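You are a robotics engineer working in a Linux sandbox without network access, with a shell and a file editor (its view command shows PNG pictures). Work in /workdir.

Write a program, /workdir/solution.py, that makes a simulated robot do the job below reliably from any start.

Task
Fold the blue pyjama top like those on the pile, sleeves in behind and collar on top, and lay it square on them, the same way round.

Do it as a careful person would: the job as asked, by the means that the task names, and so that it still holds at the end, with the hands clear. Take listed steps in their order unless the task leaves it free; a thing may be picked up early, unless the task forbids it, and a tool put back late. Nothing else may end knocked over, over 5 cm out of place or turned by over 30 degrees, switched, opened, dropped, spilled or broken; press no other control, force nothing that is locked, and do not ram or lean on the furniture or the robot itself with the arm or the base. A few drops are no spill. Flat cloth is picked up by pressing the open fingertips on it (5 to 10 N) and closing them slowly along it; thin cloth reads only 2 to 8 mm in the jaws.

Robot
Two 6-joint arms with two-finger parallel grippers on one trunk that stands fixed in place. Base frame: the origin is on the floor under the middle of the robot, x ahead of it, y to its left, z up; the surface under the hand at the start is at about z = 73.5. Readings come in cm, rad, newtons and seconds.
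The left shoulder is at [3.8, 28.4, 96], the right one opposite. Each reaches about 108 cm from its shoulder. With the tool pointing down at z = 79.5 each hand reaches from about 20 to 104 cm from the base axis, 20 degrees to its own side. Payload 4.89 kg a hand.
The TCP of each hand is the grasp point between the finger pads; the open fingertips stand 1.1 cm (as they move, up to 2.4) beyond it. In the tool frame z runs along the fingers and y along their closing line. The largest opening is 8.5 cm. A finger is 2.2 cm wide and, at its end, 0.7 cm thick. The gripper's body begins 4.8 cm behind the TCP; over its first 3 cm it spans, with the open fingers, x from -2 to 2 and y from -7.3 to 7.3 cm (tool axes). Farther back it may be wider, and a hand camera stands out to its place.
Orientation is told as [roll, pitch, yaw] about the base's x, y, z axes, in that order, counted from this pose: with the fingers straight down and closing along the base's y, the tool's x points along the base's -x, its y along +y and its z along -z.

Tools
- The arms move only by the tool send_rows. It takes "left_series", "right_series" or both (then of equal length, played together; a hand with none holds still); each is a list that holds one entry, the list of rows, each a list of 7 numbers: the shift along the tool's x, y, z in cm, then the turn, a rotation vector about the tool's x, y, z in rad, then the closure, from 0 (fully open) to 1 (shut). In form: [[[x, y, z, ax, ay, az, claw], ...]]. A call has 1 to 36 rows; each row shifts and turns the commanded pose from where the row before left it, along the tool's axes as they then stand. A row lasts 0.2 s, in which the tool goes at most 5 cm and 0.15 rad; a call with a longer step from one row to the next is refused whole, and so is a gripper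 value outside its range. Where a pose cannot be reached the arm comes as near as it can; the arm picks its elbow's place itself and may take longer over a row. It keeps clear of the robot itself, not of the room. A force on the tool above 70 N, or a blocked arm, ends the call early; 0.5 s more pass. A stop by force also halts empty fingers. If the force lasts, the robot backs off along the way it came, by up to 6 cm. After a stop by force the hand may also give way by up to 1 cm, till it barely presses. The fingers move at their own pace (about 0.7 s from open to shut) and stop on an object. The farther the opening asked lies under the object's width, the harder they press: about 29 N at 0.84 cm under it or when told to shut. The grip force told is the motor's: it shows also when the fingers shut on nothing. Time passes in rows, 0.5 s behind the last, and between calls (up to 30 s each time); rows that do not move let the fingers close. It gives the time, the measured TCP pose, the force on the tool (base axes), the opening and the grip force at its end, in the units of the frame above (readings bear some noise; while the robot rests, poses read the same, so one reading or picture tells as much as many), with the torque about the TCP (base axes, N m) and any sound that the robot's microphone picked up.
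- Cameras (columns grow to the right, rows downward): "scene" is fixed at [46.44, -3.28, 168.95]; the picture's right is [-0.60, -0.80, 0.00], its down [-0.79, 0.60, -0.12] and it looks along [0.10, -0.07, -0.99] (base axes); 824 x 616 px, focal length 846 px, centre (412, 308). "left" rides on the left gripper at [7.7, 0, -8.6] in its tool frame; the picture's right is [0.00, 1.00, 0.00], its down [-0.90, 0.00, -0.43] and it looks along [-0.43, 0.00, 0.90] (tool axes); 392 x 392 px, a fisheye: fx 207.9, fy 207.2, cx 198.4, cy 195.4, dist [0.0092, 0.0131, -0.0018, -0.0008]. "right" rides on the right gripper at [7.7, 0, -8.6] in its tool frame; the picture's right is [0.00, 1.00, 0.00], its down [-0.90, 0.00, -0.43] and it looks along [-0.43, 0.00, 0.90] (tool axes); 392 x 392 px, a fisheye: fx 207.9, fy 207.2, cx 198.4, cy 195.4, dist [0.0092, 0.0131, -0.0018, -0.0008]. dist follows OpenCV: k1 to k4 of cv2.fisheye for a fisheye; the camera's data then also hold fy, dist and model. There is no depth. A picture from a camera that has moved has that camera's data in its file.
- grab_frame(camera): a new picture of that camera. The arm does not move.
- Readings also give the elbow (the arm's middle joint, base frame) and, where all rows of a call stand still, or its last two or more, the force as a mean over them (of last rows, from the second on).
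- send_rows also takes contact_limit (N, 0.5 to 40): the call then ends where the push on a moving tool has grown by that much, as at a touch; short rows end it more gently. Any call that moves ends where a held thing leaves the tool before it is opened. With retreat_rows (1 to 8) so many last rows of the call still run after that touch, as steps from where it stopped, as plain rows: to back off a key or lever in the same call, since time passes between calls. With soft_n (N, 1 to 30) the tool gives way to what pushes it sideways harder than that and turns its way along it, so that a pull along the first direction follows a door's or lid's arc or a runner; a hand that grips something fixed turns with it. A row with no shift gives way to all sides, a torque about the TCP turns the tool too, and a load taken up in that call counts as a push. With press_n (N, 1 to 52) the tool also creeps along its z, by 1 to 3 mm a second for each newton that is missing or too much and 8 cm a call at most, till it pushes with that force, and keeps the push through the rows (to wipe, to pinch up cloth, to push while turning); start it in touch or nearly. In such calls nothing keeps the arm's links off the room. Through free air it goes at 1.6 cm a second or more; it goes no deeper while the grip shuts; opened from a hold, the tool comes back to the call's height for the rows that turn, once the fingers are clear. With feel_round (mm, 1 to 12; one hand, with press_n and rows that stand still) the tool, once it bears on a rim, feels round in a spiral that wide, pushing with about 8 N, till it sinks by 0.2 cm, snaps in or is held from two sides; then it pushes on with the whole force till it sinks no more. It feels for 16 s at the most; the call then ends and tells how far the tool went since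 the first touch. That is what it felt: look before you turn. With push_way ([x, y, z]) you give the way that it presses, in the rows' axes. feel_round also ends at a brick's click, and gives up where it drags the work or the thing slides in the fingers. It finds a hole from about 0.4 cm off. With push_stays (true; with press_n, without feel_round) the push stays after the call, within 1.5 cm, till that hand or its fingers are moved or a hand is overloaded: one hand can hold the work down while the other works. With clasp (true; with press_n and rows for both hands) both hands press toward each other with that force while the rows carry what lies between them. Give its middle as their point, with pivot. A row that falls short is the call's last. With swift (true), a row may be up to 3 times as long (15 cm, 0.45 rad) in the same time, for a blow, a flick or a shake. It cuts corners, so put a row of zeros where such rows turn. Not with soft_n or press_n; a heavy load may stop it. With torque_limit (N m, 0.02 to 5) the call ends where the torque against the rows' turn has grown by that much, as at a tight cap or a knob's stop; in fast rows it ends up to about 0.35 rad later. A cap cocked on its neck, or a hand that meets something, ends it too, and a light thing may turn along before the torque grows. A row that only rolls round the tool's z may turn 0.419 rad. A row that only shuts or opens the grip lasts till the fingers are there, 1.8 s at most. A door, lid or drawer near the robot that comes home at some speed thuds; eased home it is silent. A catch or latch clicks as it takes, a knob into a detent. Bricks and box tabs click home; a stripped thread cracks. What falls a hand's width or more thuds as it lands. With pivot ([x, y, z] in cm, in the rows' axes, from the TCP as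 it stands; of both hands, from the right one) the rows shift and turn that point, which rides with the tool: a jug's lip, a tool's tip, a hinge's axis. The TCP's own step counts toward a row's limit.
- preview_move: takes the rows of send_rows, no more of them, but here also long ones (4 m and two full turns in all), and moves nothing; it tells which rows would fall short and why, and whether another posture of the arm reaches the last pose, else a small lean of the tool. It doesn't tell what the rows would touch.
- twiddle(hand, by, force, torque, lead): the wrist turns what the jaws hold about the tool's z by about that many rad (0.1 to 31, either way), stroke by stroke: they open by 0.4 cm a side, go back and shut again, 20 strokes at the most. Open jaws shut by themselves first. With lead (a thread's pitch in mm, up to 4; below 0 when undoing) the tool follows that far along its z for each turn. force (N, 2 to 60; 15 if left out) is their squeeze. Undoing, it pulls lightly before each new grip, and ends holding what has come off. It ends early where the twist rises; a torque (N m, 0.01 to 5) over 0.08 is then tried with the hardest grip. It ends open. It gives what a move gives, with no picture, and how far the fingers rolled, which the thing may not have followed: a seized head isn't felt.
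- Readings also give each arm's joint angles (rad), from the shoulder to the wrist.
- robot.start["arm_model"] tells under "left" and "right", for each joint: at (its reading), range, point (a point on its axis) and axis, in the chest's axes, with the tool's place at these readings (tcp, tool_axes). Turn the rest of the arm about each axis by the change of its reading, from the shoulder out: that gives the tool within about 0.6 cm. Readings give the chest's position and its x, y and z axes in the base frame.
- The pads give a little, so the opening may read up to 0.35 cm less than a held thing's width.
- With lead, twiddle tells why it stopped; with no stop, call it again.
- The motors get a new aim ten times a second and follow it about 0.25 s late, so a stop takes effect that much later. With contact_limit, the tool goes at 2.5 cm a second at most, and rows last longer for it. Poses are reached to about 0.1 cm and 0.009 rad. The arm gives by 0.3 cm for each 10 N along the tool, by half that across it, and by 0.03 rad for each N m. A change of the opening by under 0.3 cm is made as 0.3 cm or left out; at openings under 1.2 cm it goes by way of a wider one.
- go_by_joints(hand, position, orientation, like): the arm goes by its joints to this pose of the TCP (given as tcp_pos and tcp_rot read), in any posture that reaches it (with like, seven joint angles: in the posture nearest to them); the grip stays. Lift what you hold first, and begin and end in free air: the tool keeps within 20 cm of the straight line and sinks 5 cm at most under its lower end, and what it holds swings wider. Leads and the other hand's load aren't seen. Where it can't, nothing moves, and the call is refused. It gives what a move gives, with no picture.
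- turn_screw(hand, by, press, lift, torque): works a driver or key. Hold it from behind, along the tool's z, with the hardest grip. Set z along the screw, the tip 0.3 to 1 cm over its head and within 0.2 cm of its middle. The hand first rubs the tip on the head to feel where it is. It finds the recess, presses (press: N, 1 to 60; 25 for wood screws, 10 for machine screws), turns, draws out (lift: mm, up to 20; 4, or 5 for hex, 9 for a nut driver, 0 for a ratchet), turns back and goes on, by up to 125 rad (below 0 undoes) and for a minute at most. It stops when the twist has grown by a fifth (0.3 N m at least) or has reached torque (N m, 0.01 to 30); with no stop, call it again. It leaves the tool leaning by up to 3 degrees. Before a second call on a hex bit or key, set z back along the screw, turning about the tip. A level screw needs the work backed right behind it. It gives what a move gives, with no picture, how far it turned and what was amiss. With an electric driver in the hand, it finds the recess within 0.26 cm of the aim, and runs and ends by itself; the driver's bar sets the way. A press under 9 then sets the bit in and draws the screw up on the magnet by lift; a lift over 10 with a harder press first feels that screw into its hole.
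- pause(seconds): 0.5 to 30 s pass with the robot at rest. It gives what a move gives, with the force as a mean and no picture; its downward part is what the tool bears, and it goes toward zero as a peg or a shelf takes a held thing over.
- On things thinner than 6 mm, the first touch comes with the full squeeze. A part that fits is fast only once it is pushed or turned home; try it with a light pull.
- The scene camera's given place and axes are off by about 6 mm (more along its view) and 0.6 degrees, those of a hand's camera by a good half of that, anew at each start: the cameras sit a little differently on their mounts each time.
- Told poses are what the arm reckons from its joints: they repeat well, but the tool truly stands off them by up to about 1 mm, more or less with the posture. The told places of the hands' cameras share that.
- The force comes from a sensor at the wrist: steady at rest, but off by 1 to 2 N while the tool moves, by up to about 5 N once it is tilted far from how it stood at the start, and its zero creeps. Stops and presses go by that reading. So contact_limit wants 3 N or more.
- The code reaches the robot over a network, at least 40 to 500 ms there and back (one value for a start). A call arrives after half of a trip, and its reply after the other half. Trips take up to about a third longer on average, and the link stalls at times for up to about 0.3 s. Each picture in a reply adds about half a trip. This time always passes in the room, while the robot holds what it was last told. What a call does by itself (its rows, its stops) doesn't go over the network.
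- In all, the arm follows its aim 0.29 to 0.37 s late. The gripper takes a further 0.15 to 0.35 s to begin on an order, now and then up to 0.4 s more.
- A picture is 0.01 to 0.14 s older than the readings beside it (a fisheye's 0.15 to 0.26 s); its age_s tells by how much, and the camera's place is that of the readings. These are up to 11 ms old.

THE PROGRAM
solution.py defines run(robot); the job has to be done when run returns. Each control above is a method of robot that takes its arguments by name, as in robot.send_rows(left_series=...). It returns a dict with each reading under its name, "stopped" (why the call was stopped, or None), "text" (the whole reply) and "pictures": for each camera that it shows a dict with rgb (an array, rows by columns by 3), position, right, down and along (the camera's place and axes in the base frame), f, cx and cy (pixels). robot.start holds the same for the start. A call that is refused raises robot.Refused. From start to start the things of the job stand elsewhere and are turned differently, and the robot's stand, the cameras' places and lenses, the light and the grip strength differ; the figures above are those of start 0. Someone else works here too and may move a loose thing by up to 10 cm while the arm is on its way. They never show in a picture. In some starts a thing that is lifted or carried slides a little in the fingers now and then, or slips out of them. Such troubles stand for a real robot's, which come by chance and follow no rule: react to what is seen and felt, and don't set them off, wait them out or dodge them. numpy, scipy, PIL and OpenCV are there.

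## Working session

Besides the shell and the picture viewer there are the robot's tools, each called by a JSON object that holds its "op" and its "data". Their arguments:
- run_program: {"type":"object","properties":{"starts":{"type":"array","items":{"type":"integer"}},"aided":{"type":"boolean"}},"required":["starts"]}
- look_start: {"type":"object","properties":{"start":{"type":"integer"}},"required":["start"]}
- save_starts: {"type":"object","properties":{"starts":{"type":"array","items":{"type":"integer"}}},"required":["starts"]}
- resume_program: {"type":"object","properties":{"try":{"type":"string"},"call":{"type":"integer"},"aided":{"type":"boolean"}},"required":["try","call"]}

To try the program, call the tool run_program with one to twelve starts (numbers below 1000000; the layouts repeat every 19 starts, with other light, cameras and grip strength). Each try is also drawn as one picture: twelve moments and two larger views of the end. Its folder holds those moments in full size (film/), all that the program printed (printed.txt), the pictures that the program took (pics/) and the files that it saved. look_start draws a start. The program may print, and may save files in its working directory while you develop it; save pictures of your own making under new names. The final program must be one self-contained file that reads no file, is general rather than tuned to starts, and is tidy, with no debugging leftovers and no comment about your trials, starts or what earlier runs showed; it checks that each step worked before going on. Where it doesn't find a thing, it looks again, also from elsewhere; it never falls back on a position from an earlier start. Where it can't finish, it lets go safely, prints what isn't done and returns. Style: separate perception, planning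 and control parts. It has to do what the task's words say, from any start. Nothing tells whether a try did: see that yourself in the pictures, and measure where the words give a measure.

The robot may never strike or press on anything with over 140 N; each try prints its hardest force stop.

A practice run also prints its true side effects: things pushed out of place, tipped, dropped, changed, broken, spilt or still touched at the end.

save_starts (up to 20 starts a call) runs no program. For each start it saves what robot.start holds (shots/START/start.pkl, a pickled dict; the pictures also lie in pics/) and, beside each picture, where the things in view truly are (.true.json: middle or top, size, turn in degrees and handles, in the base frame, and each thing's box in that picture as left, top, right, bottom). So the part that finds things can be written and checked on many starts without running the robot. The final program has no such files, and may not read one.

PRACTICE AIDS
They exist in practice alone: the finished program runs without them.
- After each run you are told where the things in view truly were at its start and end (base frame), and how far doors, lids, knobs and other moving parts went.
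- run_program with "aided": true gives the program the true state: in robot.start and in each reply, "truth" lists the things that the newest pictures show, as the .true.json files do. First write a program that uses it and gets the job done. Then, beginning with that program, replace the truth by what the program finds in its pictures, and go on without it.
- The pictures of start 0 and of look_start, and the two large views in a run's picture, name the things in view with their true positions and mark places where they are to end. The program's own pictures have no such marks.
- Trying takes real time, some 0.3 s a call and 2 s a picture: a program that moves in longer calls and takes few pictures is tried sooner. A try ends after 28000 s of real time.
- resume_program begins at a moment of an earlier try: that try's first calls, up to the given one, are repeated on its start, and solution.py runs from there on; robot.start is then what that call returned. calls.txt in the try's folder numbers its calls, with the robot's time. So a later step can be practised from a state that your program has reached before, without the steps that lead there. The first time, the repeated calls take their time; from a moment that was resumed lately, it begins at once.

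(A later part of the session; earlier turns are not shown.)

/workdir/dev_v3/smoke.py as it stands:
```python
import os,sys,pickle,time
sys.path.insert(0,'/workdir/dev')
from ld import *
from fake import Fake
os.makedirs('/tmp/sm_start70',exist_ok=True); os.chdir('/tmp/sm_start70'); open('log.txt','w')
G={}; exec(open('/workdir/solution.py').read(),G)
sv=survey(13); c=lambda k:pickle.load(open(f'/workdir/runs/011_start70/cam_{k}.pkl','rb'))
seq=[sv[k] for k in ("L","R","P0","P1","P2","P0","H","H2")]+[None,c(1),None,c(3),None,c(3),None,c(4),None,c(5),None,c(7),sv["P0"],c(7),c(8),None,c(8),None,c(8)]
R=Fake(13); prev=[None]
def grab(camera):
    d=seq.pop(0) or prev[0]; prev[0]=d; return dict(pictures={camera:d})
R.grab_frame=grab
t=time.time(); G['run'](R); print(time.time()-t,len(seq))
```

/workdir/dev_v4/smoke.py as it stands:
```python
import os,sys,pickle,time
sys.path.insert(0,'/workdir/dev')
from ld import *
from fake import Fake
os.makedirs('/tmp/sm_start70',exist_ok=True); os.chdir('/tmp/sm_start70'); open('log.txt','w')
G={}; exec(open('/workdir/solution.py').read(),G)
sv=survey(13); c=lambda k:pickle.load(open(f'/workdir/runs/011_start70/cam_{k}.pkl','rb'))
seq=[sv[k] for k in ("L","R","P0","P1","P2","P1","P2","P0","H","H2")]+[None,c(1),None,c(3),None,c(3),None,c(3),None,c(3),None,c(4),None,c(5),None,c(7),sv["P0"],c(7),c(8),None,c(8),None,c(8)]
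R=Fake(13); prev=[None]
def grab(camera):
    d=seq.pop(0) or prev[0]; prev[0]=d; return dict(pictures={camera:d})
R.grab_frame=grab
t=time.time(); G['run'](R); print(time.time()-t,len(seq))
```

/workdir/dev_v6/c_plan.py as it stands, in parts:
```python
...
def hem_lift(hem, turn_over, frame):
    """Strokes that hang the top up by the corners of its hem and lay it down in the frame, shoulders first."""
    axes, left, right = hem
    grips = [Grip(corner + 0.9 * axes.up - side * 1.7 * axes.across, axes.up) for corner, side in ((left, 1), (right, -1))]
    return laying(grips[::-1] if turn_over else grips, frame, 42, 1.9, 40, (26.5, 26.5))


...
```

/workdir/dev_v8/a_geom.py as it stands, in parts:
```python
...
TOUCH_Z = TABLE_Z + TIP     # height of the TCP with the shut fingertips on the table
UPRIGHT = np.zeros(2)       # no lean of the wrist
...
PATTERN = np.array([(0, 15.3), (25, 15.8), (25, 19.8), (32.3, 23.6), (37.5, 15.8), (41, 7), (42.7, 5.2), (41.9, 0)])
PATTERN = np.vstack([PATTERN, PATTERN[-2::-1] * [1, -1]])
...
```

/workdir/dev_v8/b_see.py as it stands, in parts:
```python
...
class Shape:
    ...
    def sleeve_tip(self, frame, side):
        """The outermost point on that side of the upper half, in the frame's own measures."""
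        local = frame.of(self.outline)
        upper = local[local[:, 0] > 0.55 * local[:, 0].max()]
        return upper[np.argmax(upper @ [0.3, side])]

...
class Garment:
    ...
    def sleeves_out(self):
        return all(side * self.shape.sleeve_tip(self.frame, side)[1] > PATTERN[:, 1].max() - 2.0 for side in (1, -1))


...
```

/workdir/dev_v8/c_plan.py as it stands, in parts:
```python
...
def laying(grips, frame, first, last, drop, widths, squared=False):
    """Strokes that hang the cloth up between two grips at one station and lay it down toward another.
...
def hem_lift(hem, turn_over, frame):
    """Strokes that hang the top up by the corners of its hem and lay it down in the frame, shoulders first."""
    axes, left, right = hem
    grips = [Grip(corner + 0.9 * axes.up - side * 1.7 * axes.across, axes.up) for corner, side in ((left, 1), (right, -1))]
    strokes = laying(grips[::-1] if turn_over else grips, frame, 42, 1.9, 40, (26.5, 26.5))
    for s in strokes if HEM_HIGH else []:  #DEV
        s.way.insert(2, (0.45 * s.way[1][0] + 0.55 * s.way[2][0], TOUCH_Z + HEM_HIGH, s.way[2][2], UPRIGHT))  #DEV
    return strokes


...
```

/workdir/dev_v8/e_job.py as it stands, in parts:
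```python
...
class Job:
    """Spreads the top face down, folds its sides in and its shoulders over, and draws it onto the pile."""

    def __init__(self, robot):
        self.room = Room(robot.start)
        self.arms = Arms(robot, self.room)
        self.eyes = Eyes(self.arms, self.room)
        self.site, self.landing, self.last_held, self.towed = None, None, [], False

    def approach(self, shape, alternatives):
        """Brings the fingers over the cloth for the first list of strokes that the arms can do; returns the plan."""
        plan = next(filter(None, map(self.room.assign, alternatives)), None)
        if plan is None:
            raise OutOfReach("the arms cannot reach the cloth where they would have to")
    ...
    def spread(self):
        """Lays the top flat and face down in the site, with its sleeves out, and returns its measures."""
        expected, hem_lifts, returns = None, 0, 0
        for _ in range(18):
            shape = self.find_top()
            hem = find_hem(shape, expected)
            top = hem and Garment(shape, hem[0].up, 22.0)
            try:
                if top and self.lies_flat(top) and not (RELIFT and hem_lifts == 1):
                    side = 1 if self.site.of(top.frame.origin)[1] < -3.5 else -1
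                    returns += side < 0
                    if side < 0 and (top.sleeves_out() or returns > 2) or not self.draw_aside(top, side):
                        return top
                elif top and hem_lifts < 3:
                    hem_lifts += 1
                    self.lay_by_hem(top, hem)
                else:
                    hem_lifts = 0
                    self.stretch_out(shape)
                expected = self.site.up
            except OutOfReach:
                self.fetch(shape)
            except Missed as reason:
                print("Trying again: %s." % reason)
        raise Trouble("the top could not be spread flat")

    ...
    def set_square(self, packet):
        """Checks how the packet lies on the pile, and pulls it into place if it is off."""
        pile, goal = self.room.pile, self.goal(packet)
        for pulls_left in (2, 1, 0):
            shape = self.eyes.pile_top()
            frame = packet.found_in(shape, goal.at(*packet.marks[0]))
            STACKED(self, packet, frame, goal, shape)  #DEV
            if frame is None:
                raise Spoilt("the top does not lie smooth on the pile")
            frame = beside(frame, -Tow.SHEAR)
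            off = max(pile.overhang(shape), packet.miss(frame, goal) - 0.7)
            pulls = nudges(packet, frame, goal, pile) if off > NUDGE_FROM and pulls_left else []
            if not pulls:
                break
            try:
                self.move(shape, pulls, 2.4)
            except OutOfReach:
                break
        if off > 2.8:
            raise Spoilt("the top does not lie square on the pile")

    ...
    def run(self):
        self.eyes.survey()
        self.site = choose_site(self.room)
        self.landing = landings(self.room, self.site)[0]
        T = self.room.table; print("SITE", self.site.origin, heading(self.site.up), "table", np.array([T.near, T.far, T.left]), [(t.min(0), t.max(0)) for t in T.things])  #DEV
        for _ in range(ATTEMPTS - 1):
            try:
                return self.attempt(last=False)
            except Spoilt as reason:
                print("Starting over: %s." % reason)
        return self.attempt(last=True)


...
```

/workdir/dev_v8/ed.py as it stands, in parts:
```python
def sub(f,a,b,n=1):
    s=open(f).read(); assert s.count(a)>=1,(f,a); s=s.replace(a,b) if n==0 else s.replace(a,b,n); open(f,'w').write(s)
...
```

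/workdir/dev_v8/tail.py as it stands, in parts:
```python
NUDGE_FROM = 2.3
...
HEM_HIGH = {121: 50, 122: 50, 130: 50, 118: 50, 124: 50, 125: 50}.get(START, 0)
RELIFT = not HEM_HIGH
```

```bash
cd /workdir/dev; cat rows.py; cat smoke.py; cat w2.py
```

```text
# rows.py RUN "starts" "tags" W [crop]
import sys,cv2,numpy as np,os
from sheet import sheet
run,starts,tags,w=sys.argv[1],sys.argv[2].split(),sys.argv[3].split(),int(sys.argv[4])
crop=int(sys.argv[5]) if len(sys.argv)>5 else 0
cols=int(sys.argv[6]) if len(sys.argv)>6 else len(tags)
ims,labs=[],[]
for s in starts:
    for t in tags:
        t,_,c=t.partition(':'); c=int(c) if c else crop
        f=f'/workdir/runs/{run}_start{s}/'+(t if t[0]=='k' else 'o_'+t)+'.png'
        a=cv2.imread(f) if os.path.exists(f) else np.zeros((640,640,3),np.uint8)
        if c: a=a[c:-c,c:-c]
        a=np.clip((a/255.0)**0.8*275,0,255).astype(np.uint8)
        ims.append(a); labs.append(f'{s}/{t}')
sheet(ims,'/workdir/v/'+(sys.argv[7] if len(sys.argv)>7 else 'a')+'.jpg',cols,w,labs)
import os,sys,pickle,time,glob
sys.path.insert(0,'/workdir/dev')
from ld import *
from fake import Fake
RUN,S=sys.argv[1],int(sys.argv[2])
os.makedirs('/tmp/sm_start70',exist_ok=True); os.chdir('/tmp/sm_start70'); open('log.txt','w')
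G={}; exec(open('/workdir/solution.py').read(),G)
seq=[load(f) for f in sorted(glob.glob(f'/workdir/runs/{RUN}_start{S}/pics/*.png')) if not f.split('/')[-1].startswith('000')]
if 'SPLIT' in G and RUN<'021': G['SPLIT']=lambda job,paths:paths
R=Fake(S%19); prev=[None]
def grab(camera):
    if seq: prev[0]=seq.pop(0)
    return dict(pictures={camera:prev[0]})
R.grab_frame=grab
if len(sys.argv)>3: exec(sys.argv[3],G)
t=time.time(); G['run'](R); print(time.time()-t,len(seq))
# w2.py RUN "starts" [last]: placements, turned into the pile's frame, with the true top item drawn
import sys,cv2,numpy as np,os,pickle,re
from sheet import sheet
os.makedirs('/tmp/sm_start70',exist_ok=True); os.chdir('/tmp/sm_start70')
G={}; exec(open('/workdir/solution.py').read(),G); globals().update({k:G[k] for k in 'Frame Camera direction'.split()})
num=lambda l:[float(x) for x in re.findall(r'-?\d+\.?\d*(?:e-?\d+)?',l)]
run=sys.argv[1]; ims,labs=[],[]
for s in sys.argv[2].split():
    d=f'/workdir/runs/{run}_start{s}/'; v=0; got=[]
    for l in open(d+'log.txt'):
        if l.startswith('VIEW'): v=int(l.split()[1])
        if l.startswith('MOUNT'): m=np.array(num(l)[1:8])/[1,1,1,57,57,57,100]
        if l.startswith('PILE'): p=num(l)
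        if l.startswith('STACK'): got.append(v)
    if not got: continue
    v=got[-1 if len(sys.argv)>3 else 0]
    F=Frame(p[6:8],direction(np.radians(p[9]+90))) if len(p)>9 and p[8]>76 else Frame(p[:2],direction(np.radians(p[2])))
    cam=Camera(pickle.load(open(d+f'cam_{v}.pkl','rb')),m); k=15; n=16
    a,b=np.meshgrid(np.arange(n*k,-n*k,-1)/k,np.arange(n*k,-n*k,-1)/k,indexing='ij')
    uv=cam.project(np.dstack([F.at(a,b),np.full(a.shape,78.7)])).astype(np.float32)
    im=cv2.remap(cam.rgb,uv[...,0],uv[...,1],cv2.INTER_CUBIC)[...,::-1].astype(float)
    im=np.clip((im/np.median(im[200:280,100:380,0]))**1.1*175,0,255).astype(np.uint8).copy()
    for g,c in ((0,(0,255,0)),(2.5,(0,0,255))):
        for sa in (-1,1):
            for sb in (-1,1):
                q=np.array([n-sb*(9.45+g),n-sa*(11.45+g)])*k
                for e in ((sb*30,0),(0,sa*30)): cv2.line(im,tuple(q.astype(int)),tuple((q+e).astype(int)),c,1)
    ims.append(im); labs.append(f'{s}/{v}')
sheet(ims,'/workdir/v/a.jpg',4,470,labs)
```

```bash
cd /workdir; grep -l "left the tool\|passed its limit\|meet the other" runs/02[0-4]_start*/log.txt | while read f; do echo "== $f"; grep -n -B4 -A4 "SHORT" $f | cut -c1-230 | head -24; done
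```

```text
== runs/020_start31/log.txt
124-  mv t=224.7 w=1181 n=18  | l [79.36 -4.3  83.38 -1.5   0.   -0.  ] g3.2 F[-0.4, 0.4, -0.1] | r [ 79.77 -19.19  83.39   1.64   0.09   0.01] g3.2 F[-0.7, 0.7, 0.1] 
125-  mv t=226.2 w=1188 n=3  | l [79.47 -4.34 76.64 -1.5   0.08  0.01] g3.16 F[-2.6, 1.6, 5.9] | r [ 79.76 -19.29  76.34   1.65   0.09   0.01] g3.2 F[-0.6, 0.4, 0.5] 
126-  mv t=227.5 w=1200 n=3 {'press_n': 7.0} | l [79.46 -4.35 76.63 -1.5   0.08  0.01] g3.2 F[-1.3, 0.5, 7.2] | r [ 79.8  -19.28  76.17   1.64   0.09   0.01] g3.2 F[-0.8, -0.7, 7.8] 
127-  mv t=229.2 w=1219 n=2 {'press_n': 7.0} | l [77.85 -4.42 76.44 -1.5   0.08  0.01] g0.52 F[-0.3, 0.3, 1.5] | r [ 78.21 -19.39  76.27   1.64   0.09  -0.  ] g0.56 F[-0.9, -0.3, 7.9] 
128:  mv t=230.7 w=1242 n=19  | l [81.44 -4.2  85.87 -1.5  -0.19 -0.  ] g0.4 F[-0.1, 0.6, -0.3] | r [ 81.78 -19.08  85.57   1.64  -0.     0.01] g0.0 F[-0.8, 0.5, 0.0] SHORT ['stopped in row 5 (right hand): the held thing left the 
129-  mv t=232.3 w=1267 n=5  | l [77.87 -4.46 76.92 -1.5   0.09  0.01] g0.4 F[-2.6, -0.9, 12.2] | r [ 78.23 -19.37  76.4    1.64   0.09   0.01] g0.0 F[-0.4, 0.7, -0.9] 
130-  mv t=234.0 w=1294 n=2  | l [77.37 -4.47 76.8  -1.5   0.08  0.  ] g1.88 F[0.9, -0.1, 9.7] | r [ 77.63 -19.43  76.36   1.64   0.09   0.01] g1.8 F[-0.2, 0.5, -0.3] 
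131-  mv t=235.1 w=1307 n=2  | l [76.5  -4.49 79.77 -1.5   0.09  0.  ] g1.8 F[-0.4, 0.1, -1.0] | r [ 77.   -19.46  79.85   1.64   0.09   0.01] g1.8 F[-0.6, 0.7, -0.6] 
132-  mv t=239.6 w=1328 n=19  | l [ 38.13  40.1  113.49  -0.     0.     0.  ] g8.52 F[-0.1, -0.5, -0.5] | r [ 55.26 -13.77 103.54  -0.     0.    -0.01] g8.52 F[-0.4, 0.4, -0.3] 
== runs/020_start33/log.txt
126-  mv t=244.5 w=1324 n=3  | l [62.9  -9.54 76.38 -1.52  0.09  0.01] g3.25 F[0.7, 0.0, 0.3] | r [ 63.02 -24.72  76.47   1.62   0.09   0.  ] g3.17 F[0.0, 0.3, 1.1] 
127-  mv t=245.9 w=1345 n=3 {'press_n': 7.0} | l [62.89 -9.53 76.   -1.52  0.09  0.01] g3.25 F[1.0, 1.3, 8.8] | r [ 62.95 -24.66  76.15   1.62   0.09   0.  ] g3.17 F[0.5, -0.2, 3.2] 
128-  mv t=247.3 w=1363 n=3 {'press_n': 7.0} | l [62.88 -9.53 76.01 -1.52  0.09  0.01] g3.25 F[1.5, 1.0, 6.5] | r [ 62.96 -24.66  76.13   1.62   0.09  -0.  ] g3.17 F[-0.1, -0.6, 6.1] 
129-  mv t=249.5 w=1402 n=2 {'press_n': 7.0} | l [61.28 -9.62 76.12 -1.52  0.09  0.01] g0.47 F[0.8, -0.6, 8.2] | r [ 61.43 -24.75  76.27   1.62   0.09  -0.  ] g0.47 F[-0.1, -0.9, 8.6] 
130:  mv t=251.3 w=1430 n=20  | l [66.18 -9.45 85.5  -1.52  0.   -0.  ] g0.44 F[0.3, 0.3, 0.2] | r [ 66.14 -24.5   85.62   1.62   0.01  -0.  ] g0.0 F[0.3, -0.5, 0.8] SHORT ['stopped in row 5 (right hand): the held thing left the t
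131-  mv t=253.1 w=1457 n=5  | l [61.37 -9.65 76.82 -1.52  0.09  0.01] g0.44 F[-0.1, 0.9, 11.0] | r [ 61.34 -24.74  76.37   1.62   0.09   0.  ] g0.0 F[-0.1, -0.6, 0.8] 
132-  mv t=254.2 w=1476 n=2  | l [60.83 -9.7  76.74 -1.52  0.09  0.01] g1.92 F[1.7, 0.3, 8.5] | r [ 60.75 -24.75  76.38   1.62   0.09   0.  ] g1.79 F[0.2, -0.1, 1.1] 
133-  mv t=256.1 w=1499 n=2  | l [60.03 -9.74 79.87 -1.52  0.09  0.  ] g1.79 F[0.4, 0.3, 0.1] | r [ 60.03 -24.65  79.82   1.62   0.09   0.01] g1.79 F[0.0, 0.1, -0.1] 
134-  mv t=260.5 w=1524 n=18  | l [ 38.21  40.13 113.41  -0.     0.     0.  ] g8.53 F[0.5, 0.1, 0.4] | r [ 38.16 -18.61 103.5    0.     0.    -0.  ] g8.53 F[0.4, -0.3, 0.3] 
== runs/020_start36/log.txt
127-  mv t=236.9 w=1301 n=18  | l [80.43 -4.46 83.41 -1.48 -0.    0.  ] g3.24 F[-0.2, -0.2, 0.2] | r [ 81.92 -19.12  83.37   1.67   0.09   0.01] g3.24 F[-0.5, -0.6, 0.2] 
128-  mv t=238.5 w=1309 n=3  | l [80.61 -4.41 76.82 -1.48  0.08  0.  ] g4.08 F[0.2, -2.3, 6.7] | r [ 81.93 -19.14  76.39   1.67   0.09   0.  ] g3.24 F[-0.9, -0.7, 0.3] 
129-  mv t=239.8 w=1326 n=3 {'press_n': 7.0} | l [80.57 -4.41 76.71 -1.48  0.09  0.01] g4.12 F[0.7, -2.1, 6.6] | r [ 81.95 -19.15  76.04   1.67   0.08   0.  ] g3.28 F[-0.6, -0.3, 8.5] 
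130-  mv t=241.4 w=1353 n=2 {'press_n': 7.0} | l [78.88 -4.43 76.45 -1.48  0.09  0.01] g0.0 F[-0.5, 0.3, 0.8] | r [ 80.37 -19.31  76.17   1.67   0.08   0.01] g0.4 F[-0.9, 0.4, 8.8] 
131:  mv t=242.9 w=1377 n=1  | l [78.91 -4.44 78.45 -1.48  0.09  0.01] g0.0 F[-0.8, -0.3, -0.6] SHORT ['stopped in row 1 (left hand): the held thing left the tool; the commanded pose is now the measured one']
132-  mv t=244.2 w=1394 n=3  | l [79.85 -4.41 78.33 -1.48  0.09  0.01] g3.16 F[-1.5, 0.0, 0.7] 
133-  mv t=245.3 w=1407 n=2  | l [79.91 -4.34 76.74 -1.48  0.09  0.01] g3.16 F[-2.5, 1.1, 6.5] 
134-  mv t=246.6 w=1425 n=3 {'press_n': 7.0} | l [79.94 -4.34 76.73 -1.48  0.08  0.01] g3.12 F[-3.5, 1.6, 7.7] 
135-  mv t=248.6 w=1454 n=2 {'press_n': 7.0} | l [78.27 -4.52 76.44 -1.48  0.09  0.01] g0.44 F[-0.3, 0.0, 1.9] 
== runs/020_start37/log.txt
99-  mv t=225.9 w=1163 n=3  | l [ 75.65 -13.7   76.55  -0.68  -0.31   0.33] g3.24 F[-0.8, 0.4, 0.2] | r [ 76.56 -30.72  76.41   1.56   0.09   0.  ] g3.2 F[0.2, 0.0, 0.0] 
100-  mv t=227.5 w=1177 n=3 {'press_n': 7.0} | l [ 75.84 -13.95  76.2   -0.68  -0.31   0.33] g3.24 F[-0.9, 1.7, 4.7] | r [ 76.54 -30.73  76.04   1.56   0.09   0.  ] g3.2 F[0.4, -1.3, 9.7] 
101-  mv t=229.1 w=1190 n=3 {'press_n': 7.0} | l [ 75.85 -13.94  76.19  -0.68  -0.31   0.33] g3.24 F[-1.5, 1.7, 5.9] | r [ 76.51 -30.72  76.06   1.56   0.09   0.  ] g3.2 F[0.8, -0.9, 5.9] 
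102-  mv t=231.2 w=1211 n=2 {'press_n': 7.0} | l [ 74.91 -15.25  76.32  -0.68  -0.31   0.33] g0.23 F[-0.3, 0.9, 7.6] | r [ 74.94 -30.66  76.21   1.56   0.09   0.  ] g0.47 F[0.7, -0.7, 7.1] 
103:  mv t=232.7 w=1230 n=20  | l [ 75.53 -15.66  85.22  -0.69  -0.44   0.24] g0.23 F[-0.2, 0.4, -1.6] | r [ 74.99 -30.76  85.24   1.56   0.01  -0.  ] g0.0 F[0.2, -0.2, -0.9] SHORT ['stopped in row 4 (right hand): the held thing l
104-  mv t=234.2 w=1250 n=3  | l [ 74.63 -14.97  76.69  -0.68  -0.32   0.33] g0.23 F[0.7, 1.4, 5.5] | r [ 75.02 -30.68  76.46   1.56   0.09  -0.  ] g0.0 F[0.2, -0.8, -0.1] 
105-  mv t=236.2 w=1276 n=2  | l [ 74.02 -14.99  76.68  -0.68  -0.32   0.33] g1.83 F[0.8, 1.0, 4.1] | r [ 74.39 -30.68  76.4    1.56   0.09  -0.  ] g1.79 F[-0.1, -0.5, 0.2] 
106-  mv t=237.6 w=1291 n=2  | l [ 71.91 -13.81  79.57  -0.68  -0.32   0.33] g1.83 F[0.1, 0.0, -0.8] | r [ 73.73 -30.67  79.88   1.56   0.09  -0.  ] g1.79 F[0.0, -0.6, -0.7] 
107-  mv t=242.6 w=1299 n=20  | l [ 38.17  39.96 113.57  -0.     0.     0.  ] g8.5 F[-0.1, 0.3, -0.8] | r [ 53.85 -22.95 103.64  -0.     0.    -0.  ] g8.5 F[0.3, 0.2, -0.4] 
== runs/020_start38/log.txt
136-SIDE 1 [9.07 9.18 9.3  9.21 9.13 8.85 8.76 8.68 8.59 8.31]
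137-STRIP [38.74 -8.91] -0.04 L 43.3 w 18.0
138-PLAN twists 1 cost 0.38
139-  mv t=285.7 w=1733 n=18  | l [80.09 -3.07 83.31 -1.61  0.   -0.  ] g3.24 F[0.0, -0.5, 0.6] | r [ 78.82 -17.67  83.36   1.53   0.09   0.  ] g3.19 F[-1.3, 0.3, 0.3] 
140:  mv t=287.6 w=1740 n=3  | l [80.4  -3.4  78.69 -1.61  0.06 -0.  ] g3.6 F[-2.5, -0.3, 3.4] | r [ 78.67 -17.64  76.89   1.53   0.1   -0.01] g3.19 F[-0.2, 0.2, -0.1] SHORT ['stopped in row 3 (left hand): the force on the tool pa
141-  mv t=289.9 w=1758 n=3 {'press_n': 7.0} | l [80.33 -3.39 78.55 -1.61  0.06  0.  ] g3.53 F[-2.3, -1.1, 5.2] | r [ 78.64 -17.65  76.12   1.53   0.09  -0.01] g3.24 F[-0.4, -0.2, 7.5] 
142-  mv t=291.6 w=1774 n=2 {'press_n': 7.0} | l [78.81 -3.28 78.34 -1.61  0.06  0.  ] g0.0 F[0.5, -0.5, 0.0] | r [ 77.06 -17.6   76.27   1.53   0.09  -0.  ] g0.6 F[-0.8, -0.2, 8.7] 
143-  mv t=292.6 w=1784 n=1  | l [78.73 -3.34 80.3  -1.61  0.06  0.  ] g0.0 F[0.3, -0.2, -0.6] 
144-  mv t=293.9 w=1796 n=3  | l [79.24 -3.14 78.36 -1.61  0.09 -0.  ] g3.19 F[0.3, -0.7, -0.1] 
== runs/021_start57/log.txt
157-  mv t=360.6 w=1770 n=2  | l [37.6  -6.65 80.02 -1.57 -0.29  0.  ] g1.85 F[0.6, 2.8, 0.9] | r [ 38.37 -32.06  79.96  -1.57  -0.17   0.18] g1.85 F[1.0, -0.6, -0.1] 
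158-  mv t=364.9 w=1776 n=17  | l [ 38.11  39.94 113.52  -0.     0.    -0.  ] g8.53 F[0.0, 0.4, 0.3] | r [ 65.02 -20.07 113.53  -0.    -0.    -0.  ] g8.53 F[-0.1, -0.9, -0.4] 
159-VIEW 13 area 1320 [ 59.45 -20.35] [([[61.4, 0.4, 73.7], [40.1, -4.2, 73.7], [39.1, -35.7, 75.0], [83.0, -22.4, 73.6]], [64.9, -39.1, 73.7], 76.5)]
160-PLAN twists 1 cost 0.17
161:  mv t=369.7 w=1783 n=16  | l [40.78 -6.71 88.67  0.24 -0.29 -0.07] g3.56 F[0.7, 1.9, 0.7] | r [ 81.56 -20.3   88.5    1.01   0.16   0.25] g3.56 F[-0.1, -0.2, 0.1] SHORT ['left hand out of reach, approached as far as the arm c
162:  mv t=371.0 w=1785 n=5  | l [40.83 -6.77 88.66  0.24 -0.29 -0.07] g3.56 F[0.2, 2.4, 0.8] | r [ 81.67 -20.16  88.47   1.01   0.16   0.25] g3.56 F[-0.6, -0.7, -0.1] SHORT ['left hand out of reach, approached as far as the arm c
163-Trying again: an arm did not get to its place.
164-  mv t=375.1 w=1789 n=16  | l [ 37.96  39.96 113.55   0.    -0.    -0.  ] g8.53 F[0.3, -0.2, 0.7] | r [ 64.14 -20.31 113.44  -0.    -0.     0.  ] g8.53 F[0.5, -0.7, -0.4] 
165-VIEW 14 area 1320 [ 59.44 -20.35] [([[61.4, 0.4, 73.7], [40.1, -4.2, 73.7], [39.1, -35.7, 75.0], [83.0, -22.4, 73.6]], [64.9, -39.1, 73.7], 76.5)]
166-PLAN twists 1 cost 0.17
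== runs/024_start130/log.txt
23-  mv t=72.6 w=475 n=1  | l [ 29.25 -18.54 111.71  -1.47  -0.     0.  ] g0.53 F[-0.7, -0.8, -0.9] | r [ 32.65 -53.03 111.68  -1.47   0.18  -0.18] g0.49 F[0.0, -0.1, -0.1] 
24-  mv t=73.7 w=492 n=1  | l [ 29.09 -17.25 111.66  -1.47  -0.     0.  ] g0.53 F[-0.3, -1.4, -0.1] | r [ 32.82 -54.4  111.68  -1.47   0.18  -0.18] g0.49 F[0.6, -0.5, 0.1] 
25-  mv t=74.8 w=508 n=1  | l [ 28.99 -15.98 111.73  -1.47  -0.     0.  ] g0.53 F[-0.6, -1.7, 0.1] | r [ 32.9  -55.64 111.76  -1.47   0.18  -0.18] g0.49 F[0.0, 0.3, 0.6] 
26-  mv t=75.9 w=522 n=1  | l [ 28.95 -14.69 111.71  -1.47  -0.     0.  ] g0.53 F[-0.1, -2.4, -0.2] | r [ 33.09 -56.98 111.74  -1.47   0.18  -0.18] g0.49 F[0.8, 1.4, 0.1] 
27:  mv t=77.0 w=542 n=1  | l [ 28.8  -14.01 111.67  -1.47   0.    -0.  ] g0.53 F[-0.5, -1.1, -0.4] | r [ 33.18 -57.61 111.73  -1.47   0.18  -0.18] g0.0 F[0.4, -0.9, 0.4] SHORT ['stopped in row 1 (right hand): the held thing left 
28-  mv t=80.8 w=608 n=14  | l [ 63.64 -10.64  76.76  -1.47   0.     0.  ] g0.53 F[-1.7, -0.6, 2.4] | r [ 68.03 -54.16  76.69  -1.47  -0.     0.  ] g0.0 F[-1.0, -0.6, 1.0] 
29-  mv t=82.7 w=646 n=2  | l [ 64.28 -10.63  76.76  -1.47   0.     0.  ] g1.78 F[-0.4, -0.3, 1.1] | r [ 68.57 -54.15  76.66  -1.47  -0.     0.  ] g1.78 F[-0.3, -0.3, 0.6] 
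30-  mv t=84.0 w=668 n=2  | l [ 65.19 -10.46  80.16  -1.47   0.     0.  ] g1.78 F[-0.6, -0.2, -0.3] | r [ 69.68 -54.02  80.23  -1.47  -0.     0.  ] g1.78 F[0.4, -0.3, 1.1] 
31-  mv t=88.8 w=672 n=19  | l [ 37.92  39.89 113.64  -0.     0.    -0.  ] g8.5 F[0.0, -1.4, 0.1] | r [ 55.87 -34.01 113.52   0.     0.     0.  ] g8.5 F[-0.5, -1.1, 1.3] 
```

```bash
cd /workdir/dev; python3 rows.py 024 "122 124 140 130" "3 5 7 8" 470 60 4
```

```text
(no output)
```

View /workdir/v/a.jpg

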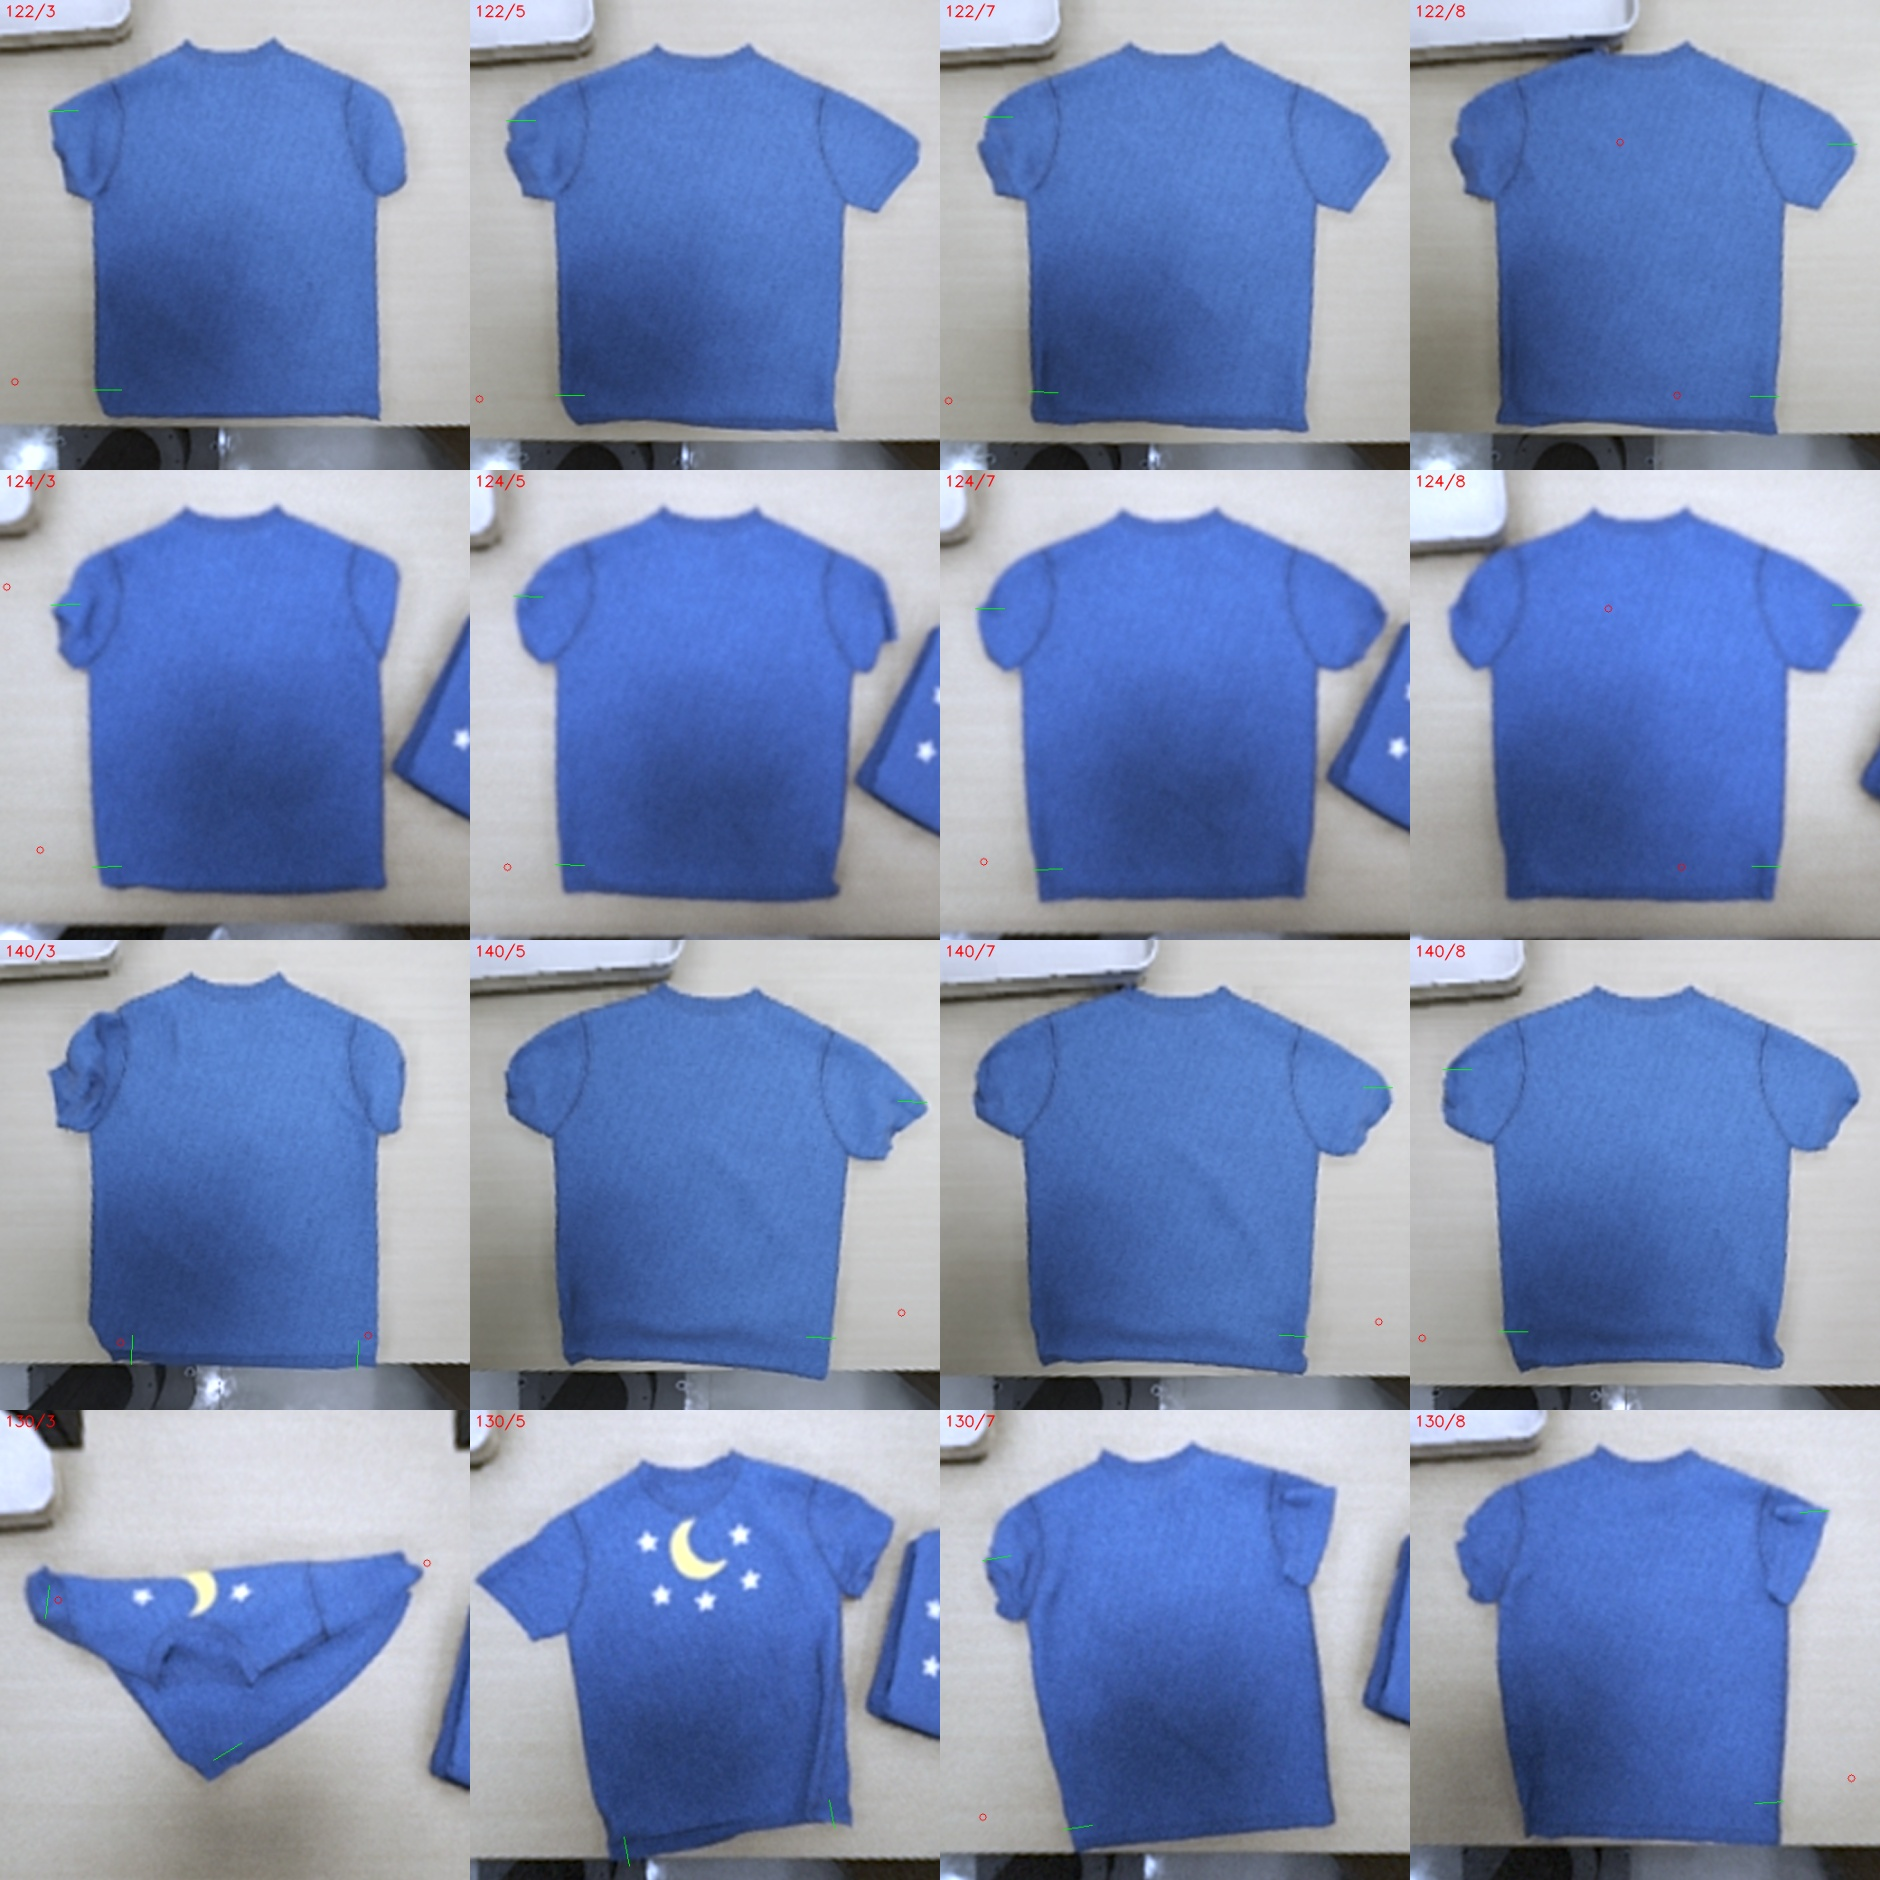

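```bash
cd /workdir/dev; cat > e9.py <<'EOF'
from ed import *
sub('c_plan.py','''    strokes = laying(grips[::-1] if turn_over else grips, frame, 42, 1.9, 40, (26.5, 26.5))
    for s in strokes if HEM_HIGH else []:  #DEV
        s.way.insert(2, (0.45 * s.way[1][0] + 0.55 * s.way[2][0], TOUCH_Z + HEM_HIGH, s.way[2][2], UPRIGHT))  #DEV
    return strokes
''','''    return laying(grips[::-1] if turn_over else grips, frame, 42, 1.9, 40, (26.5, 26.5))
''')
sub('e_job.py',' and not (RELIFT and hem_lifts == 1)','')
sub('b_see.py','''        return all(side * self.shape.sleeve_tip(self.frame, side)[1] > PATTERN[:, 1].max() - 2.0 for side in (1, -1))
''','''        """Whether no sleeve lies under the body. The left one, by which it is drawn, may be a little gathered."""
        return all(side * self.shape.sleeve_tip(self.frame, side)[1] > PATTERN[:, 1].max() - short
                   for side, short in ((1, 4.0), (-1, 2.0)))
''')
sub('e_job.py','off > NUDGE_FROM','off > 2.3')
sub('e_job.py','range(ATTEMPTS - 1)','range(self.ATTEMPTS - 1)')
sub('e_job.py','''onto the pile."""

    def __init__(self, robot):''','''onto the pile."""

    ATTEMPTS = 3

    def __init__(self, robot):''')
EOF
PYTHONPATH=. python3 e9.py; echo "" > tail.py
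cat > fin.sh <<'EOF'
#!/bin/bash
cd /workdir/dev; cat a_geom.py b_see.py c_plan.py d_ctl.py e_job.py | grep -v '#DEV' > /workdir/solution.py; python3 -m py_compile /workdir/solution.py && echo built final
python3 -m pyflakes /workdir/solution.py 2>/dev/null; awk 'length>128' /workdir/solution.py | wc -l; wc -l /workdir/solution.py
EOF
chmod +x fin.sh; ./fin.sh; cat t5.py; cat fake.py; ls /workdir/runs/024_start130 | grep -v "^o_\|^cam_"
```

```text
built final
2
1597 /workdir/solution.py
HEM_HIGH=50; exec(open('a_geom.py').read()); exec(open('b_see.py').read()); exec(open('c_plan.py').read().replace('print(','LASTP('))
from ld import *
import pickle,time,sys,types
from multiprocessing import Pool
np.set_printoptions(precision=1,suppress=True,linewidth=200)
last=[None,None]
def LASTP(x,*a):
    if x.startswith('PLAN'): last[0]=('T' if x.split()[2]=='5' else '')+x.split()[-1]
    if x.startswith('INSET'): last[1]=a[0]
class V: z=74; seen=np.ones(GRID_SHAPE,bool); blue=seen; light=np.ones(GRID_SHAPE)
def mk(poly): return Shape(filled(poly),V)
def setup(s):
    st=pickle.load(open(f'/workdir/shots/{s}/start.pkl','rb')); room=Room(st); sv=survey(s)
    room.furnish(Table([Camera(sv[k]) for k in 'LR']))
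    th=sv_truth(s)
    c,a=th
    F=Frame(c,direction(a)); pl=types.SimpleNamespace(top=77.7,centre=np.array(c),frame=F,length=22.7,width=18.7,plan=Frame(F.at(-11.35),F.up).rectangle(22.7,18.7)); pl.block=Block(pl.plan,76.2); room.pile=pl
    return room
P={0:(72,-54,10),1:(46,-69,-9),2:(49,-60,23),3:(51,-61,2),4:(47,-80,30),5:(53,-62,3),6:(40,-67,2),7:(54,-79,6),8:(58,-72,-30),9:(56,-63,-18),10:(41,-54,-27),11:(63,-69,1),12:(57,-54,16),13:(50,-65,-4),14:(42,-55,21),15:(65,-72,-15),16:(53,-64,-14),17:(55,-51,-2),18:(70,-94,8)}
def sv_truth(s): return P[s][:2],np.radians(P[s][2])
def go(s):
    room=setup(s); t0=time.time(); site=choose_site(room); T=room.table
    out=f'{s:2d} n{T.near:.0f} l{T.left:.0f} site back {site.origin[0]-T.near:.0f} y {site.origin[1]:.0f} a {heading(site.up):.1f} {time.time()-t0:.1f}s'
    def tr(name,strokes):
        p=room.assign(strokes); return f' {name}:{last[0]}'
    t=json.load(open(f'/workdir/shots/{s}/pics/000_scene.true.json'))['things']; t=[x for x in t if x['name']=='blue pyjama top']
    if t:
        t=t[0]; cl, cr = np.array(t["own_corners"][2][:2]), np.array(t["own_corners"][3][:2]); G = Frame(cl, direction(heading(cl - cr) - 0.64))
        sh=types.SimpleNamespace(centre=np.array(t['centre'][:2]))
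        pair=[(0,G.at(-1.3,1.1),direction(heading(G.up)-0.26),0),(0,G.at(-12.4,-13.3),direction(heading(G.up)-0.85),0)]
        out+=tr('cuff',heap_stretch(sh,pair,landings(room,site)[0],0))
    L=landings(room,site)[0]; hem=(L,L.at(40,15.3),L.at(40,-15.3)); hem=(Frame(L.at(10),L.up),L.at(10,15.3),L.at(10,-15.3))
    for LL in landings(room,site):
        o=tr('hem',hem_lift(hem,False,LL)); out+=o
        if 'inf' not in o: break
    flat=mk(site.at(*PATTERN.T))
    out+=tr('dl',side_draw(Garment(mk(L.at(*PATTERN.T)),L.up,22),1,(3,32.5),site))+tr('dr',side_draw(Garment(flat,L.up,22),-1,(3,32.5),L))
    for sd in(-1,1): out+=tr('side',side_fold(flat,site,sd,18.7,(3,32.5)))
    strip=Garment(mk(site.at(*np.clip(PATTERN,(-99,-9.2),(99,9.2)).T)),site.up,34)
    nearest=max(T.near+7.5,33)
    out+=' cr%.1f'%cramp(room,strip)+tr('slide',slide_back(room,strip))
    out+=tr('collar',collar_fold(room,strip,22.6))+' in%.1f'%last[1]
    pk=Packet(mk(Frame(site.at(19.5+max(1.2,nearest-site.origin[0])),-site.up).rectangle(23.2,18.7)),-site.up)
    tow=Tow(room,pk,Frame(room.pile.frame.at(-11.6),room.pile.frame.up)); t0=time.time()
    stroke=next(tow.climbs()); out+=tr('tow',stroke)+f' {time.time()-t0:.1f}s'
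    pl,_,w,hd=tow.dev; sk=np.abs(wrap(w-hd)); out+=f' c{tow._cost(*tow.dev):.1f} skew {sk.max():.2f} {np.degrees(wrap(hd[::-1][0:56:7]-tow.last)).round()}'
    im=np.full((500,700,3),255,np.uint8); px=lambda q:np.round(np.stack([(45-np.atleast_2d(q)[:,1])*4.4,(120-np.atleast_2d(q)[:,0])*4.4],1)).astype(np.int32)
    for poly,c in [(np.array([(T.near,T.left),(T.far,T.left),(T.far,-120),(T.near,-120)]),(0,0,0))]+[(b,(0,0,255)) for b in T.things]+[(room.pile.plan,(0,0,255)),(site.at(*PATTERN.T),(255,100,0)),(L.at(*PATTERN.T),(255,220,150))]:
        cv2.polylines(im,[px(poly)],True,c,2)
    cv2.polylines(im,[px(pl)],False,(0,150,0),2)
    for i in list(range(0,len(pl),12))+[-1]:
        up=direction(hd[i]-tow.lever); F=Frame(pl[i],up); F=Frame(F.at(*-tow.corner),up); cv2.polylines(im,[px(F.rectangle(22.3,18.4))],True,(200,0,200),1)
    return out,im
if __name__=='__main__':
    from sheet import sheet
    r=Pool(8).map(go,range(19))
    for o,_ in r: print(o)
    sheet([i for _,i in r],'/workdir/v/a.jpg',4,450,[str(i) for i in range(19)])
"""Kinematic stand-in for the robot: checks rows and replays a drawn top view."""
import pickle, numpy as np
from scipy.spatial.transform import Rotation
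class Fake:
    class Refused(Exception): pass
    def __init__(s, start):
        s.start=pickle.load(open(f'/workdir/shots/{start}/start.pkl','rb')); s.r=dict(s.start); s.t=0
        s.P={h:np.array(s.r[h+'_tcp_pos']) for h in('left','right')}
        s.R={h:Rotation.from_euler('xyz',s.r[h+'_tcp_rot']).as_matrix()@np.diag([-1.,1,-1]) for h in s.P}
    def send_rows(s, **k):
        for h in s.P:
            for row in k.get(h+'_series',[[]])[0]:
                assert np.linalg.norm(row[:3])<=5 and np.linalg.norm(row[3:6])<=0.15 and 0<=row[6]<=1,row
                s.P[h]=s.P[h]+s.R[h]@row[:3]; s.R[h]=s.R[h]@Rotation.from_rotvec(row[3:6]).as_matrix(); s.r[h+'_finger_gap']=round(max(0.4,8.5*(1-row[6])),2)
            s.r[h+'_tcp_pos']=list(s.P[h]); s.r[h+'_tcp_rot']=list(Rotation.from_matrix(s.R[h]@np.diag([-1.,1,-1])).as_euler('xyz'))
        n=max(len(k.get(h+'_series',[[]])[0]) for h in s.P); assert 0<n<=36
        s.t+=0.2*n+0.7; s.r['time']=s.t
        return dict(s.r)
    def grab_frame(s, camera): return dict(s.r)
calib.pkl
calls.txt
film
film.png
log.txt
pics
printed.txt
side_0.png
side_1.png
solution.py
tow.pkl
```

```bash
cd /workdir/dev; python3 smoke.py 024 125 2>&1 | tail; python3 smoke.py 024 121 2>&1 | tail -3; grep -n "print(" ../solution.py; awk 'length>128' ../solution.py
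```

```text
15.824947834014893 2
16.157160997390747 2
1391:            print("Trying again: %s." % reason)
1482:                print("Trying again: %s." % reason)
1507:                print("Could not slide the top back: %s." % reason)
1586:                print("Starting over: %s." % reason)
1595:        print("Not done: %s." % reason)
        knots = [start, start + lead_in * direction(self.first + veer), end - (straight + lead_out) * last, end - straight * last]
            yield [Stroke(grip, [(places[i], heights[i], headings[i] - self.first, 0.6 * direction(headings[i])) for i in picks])]
```

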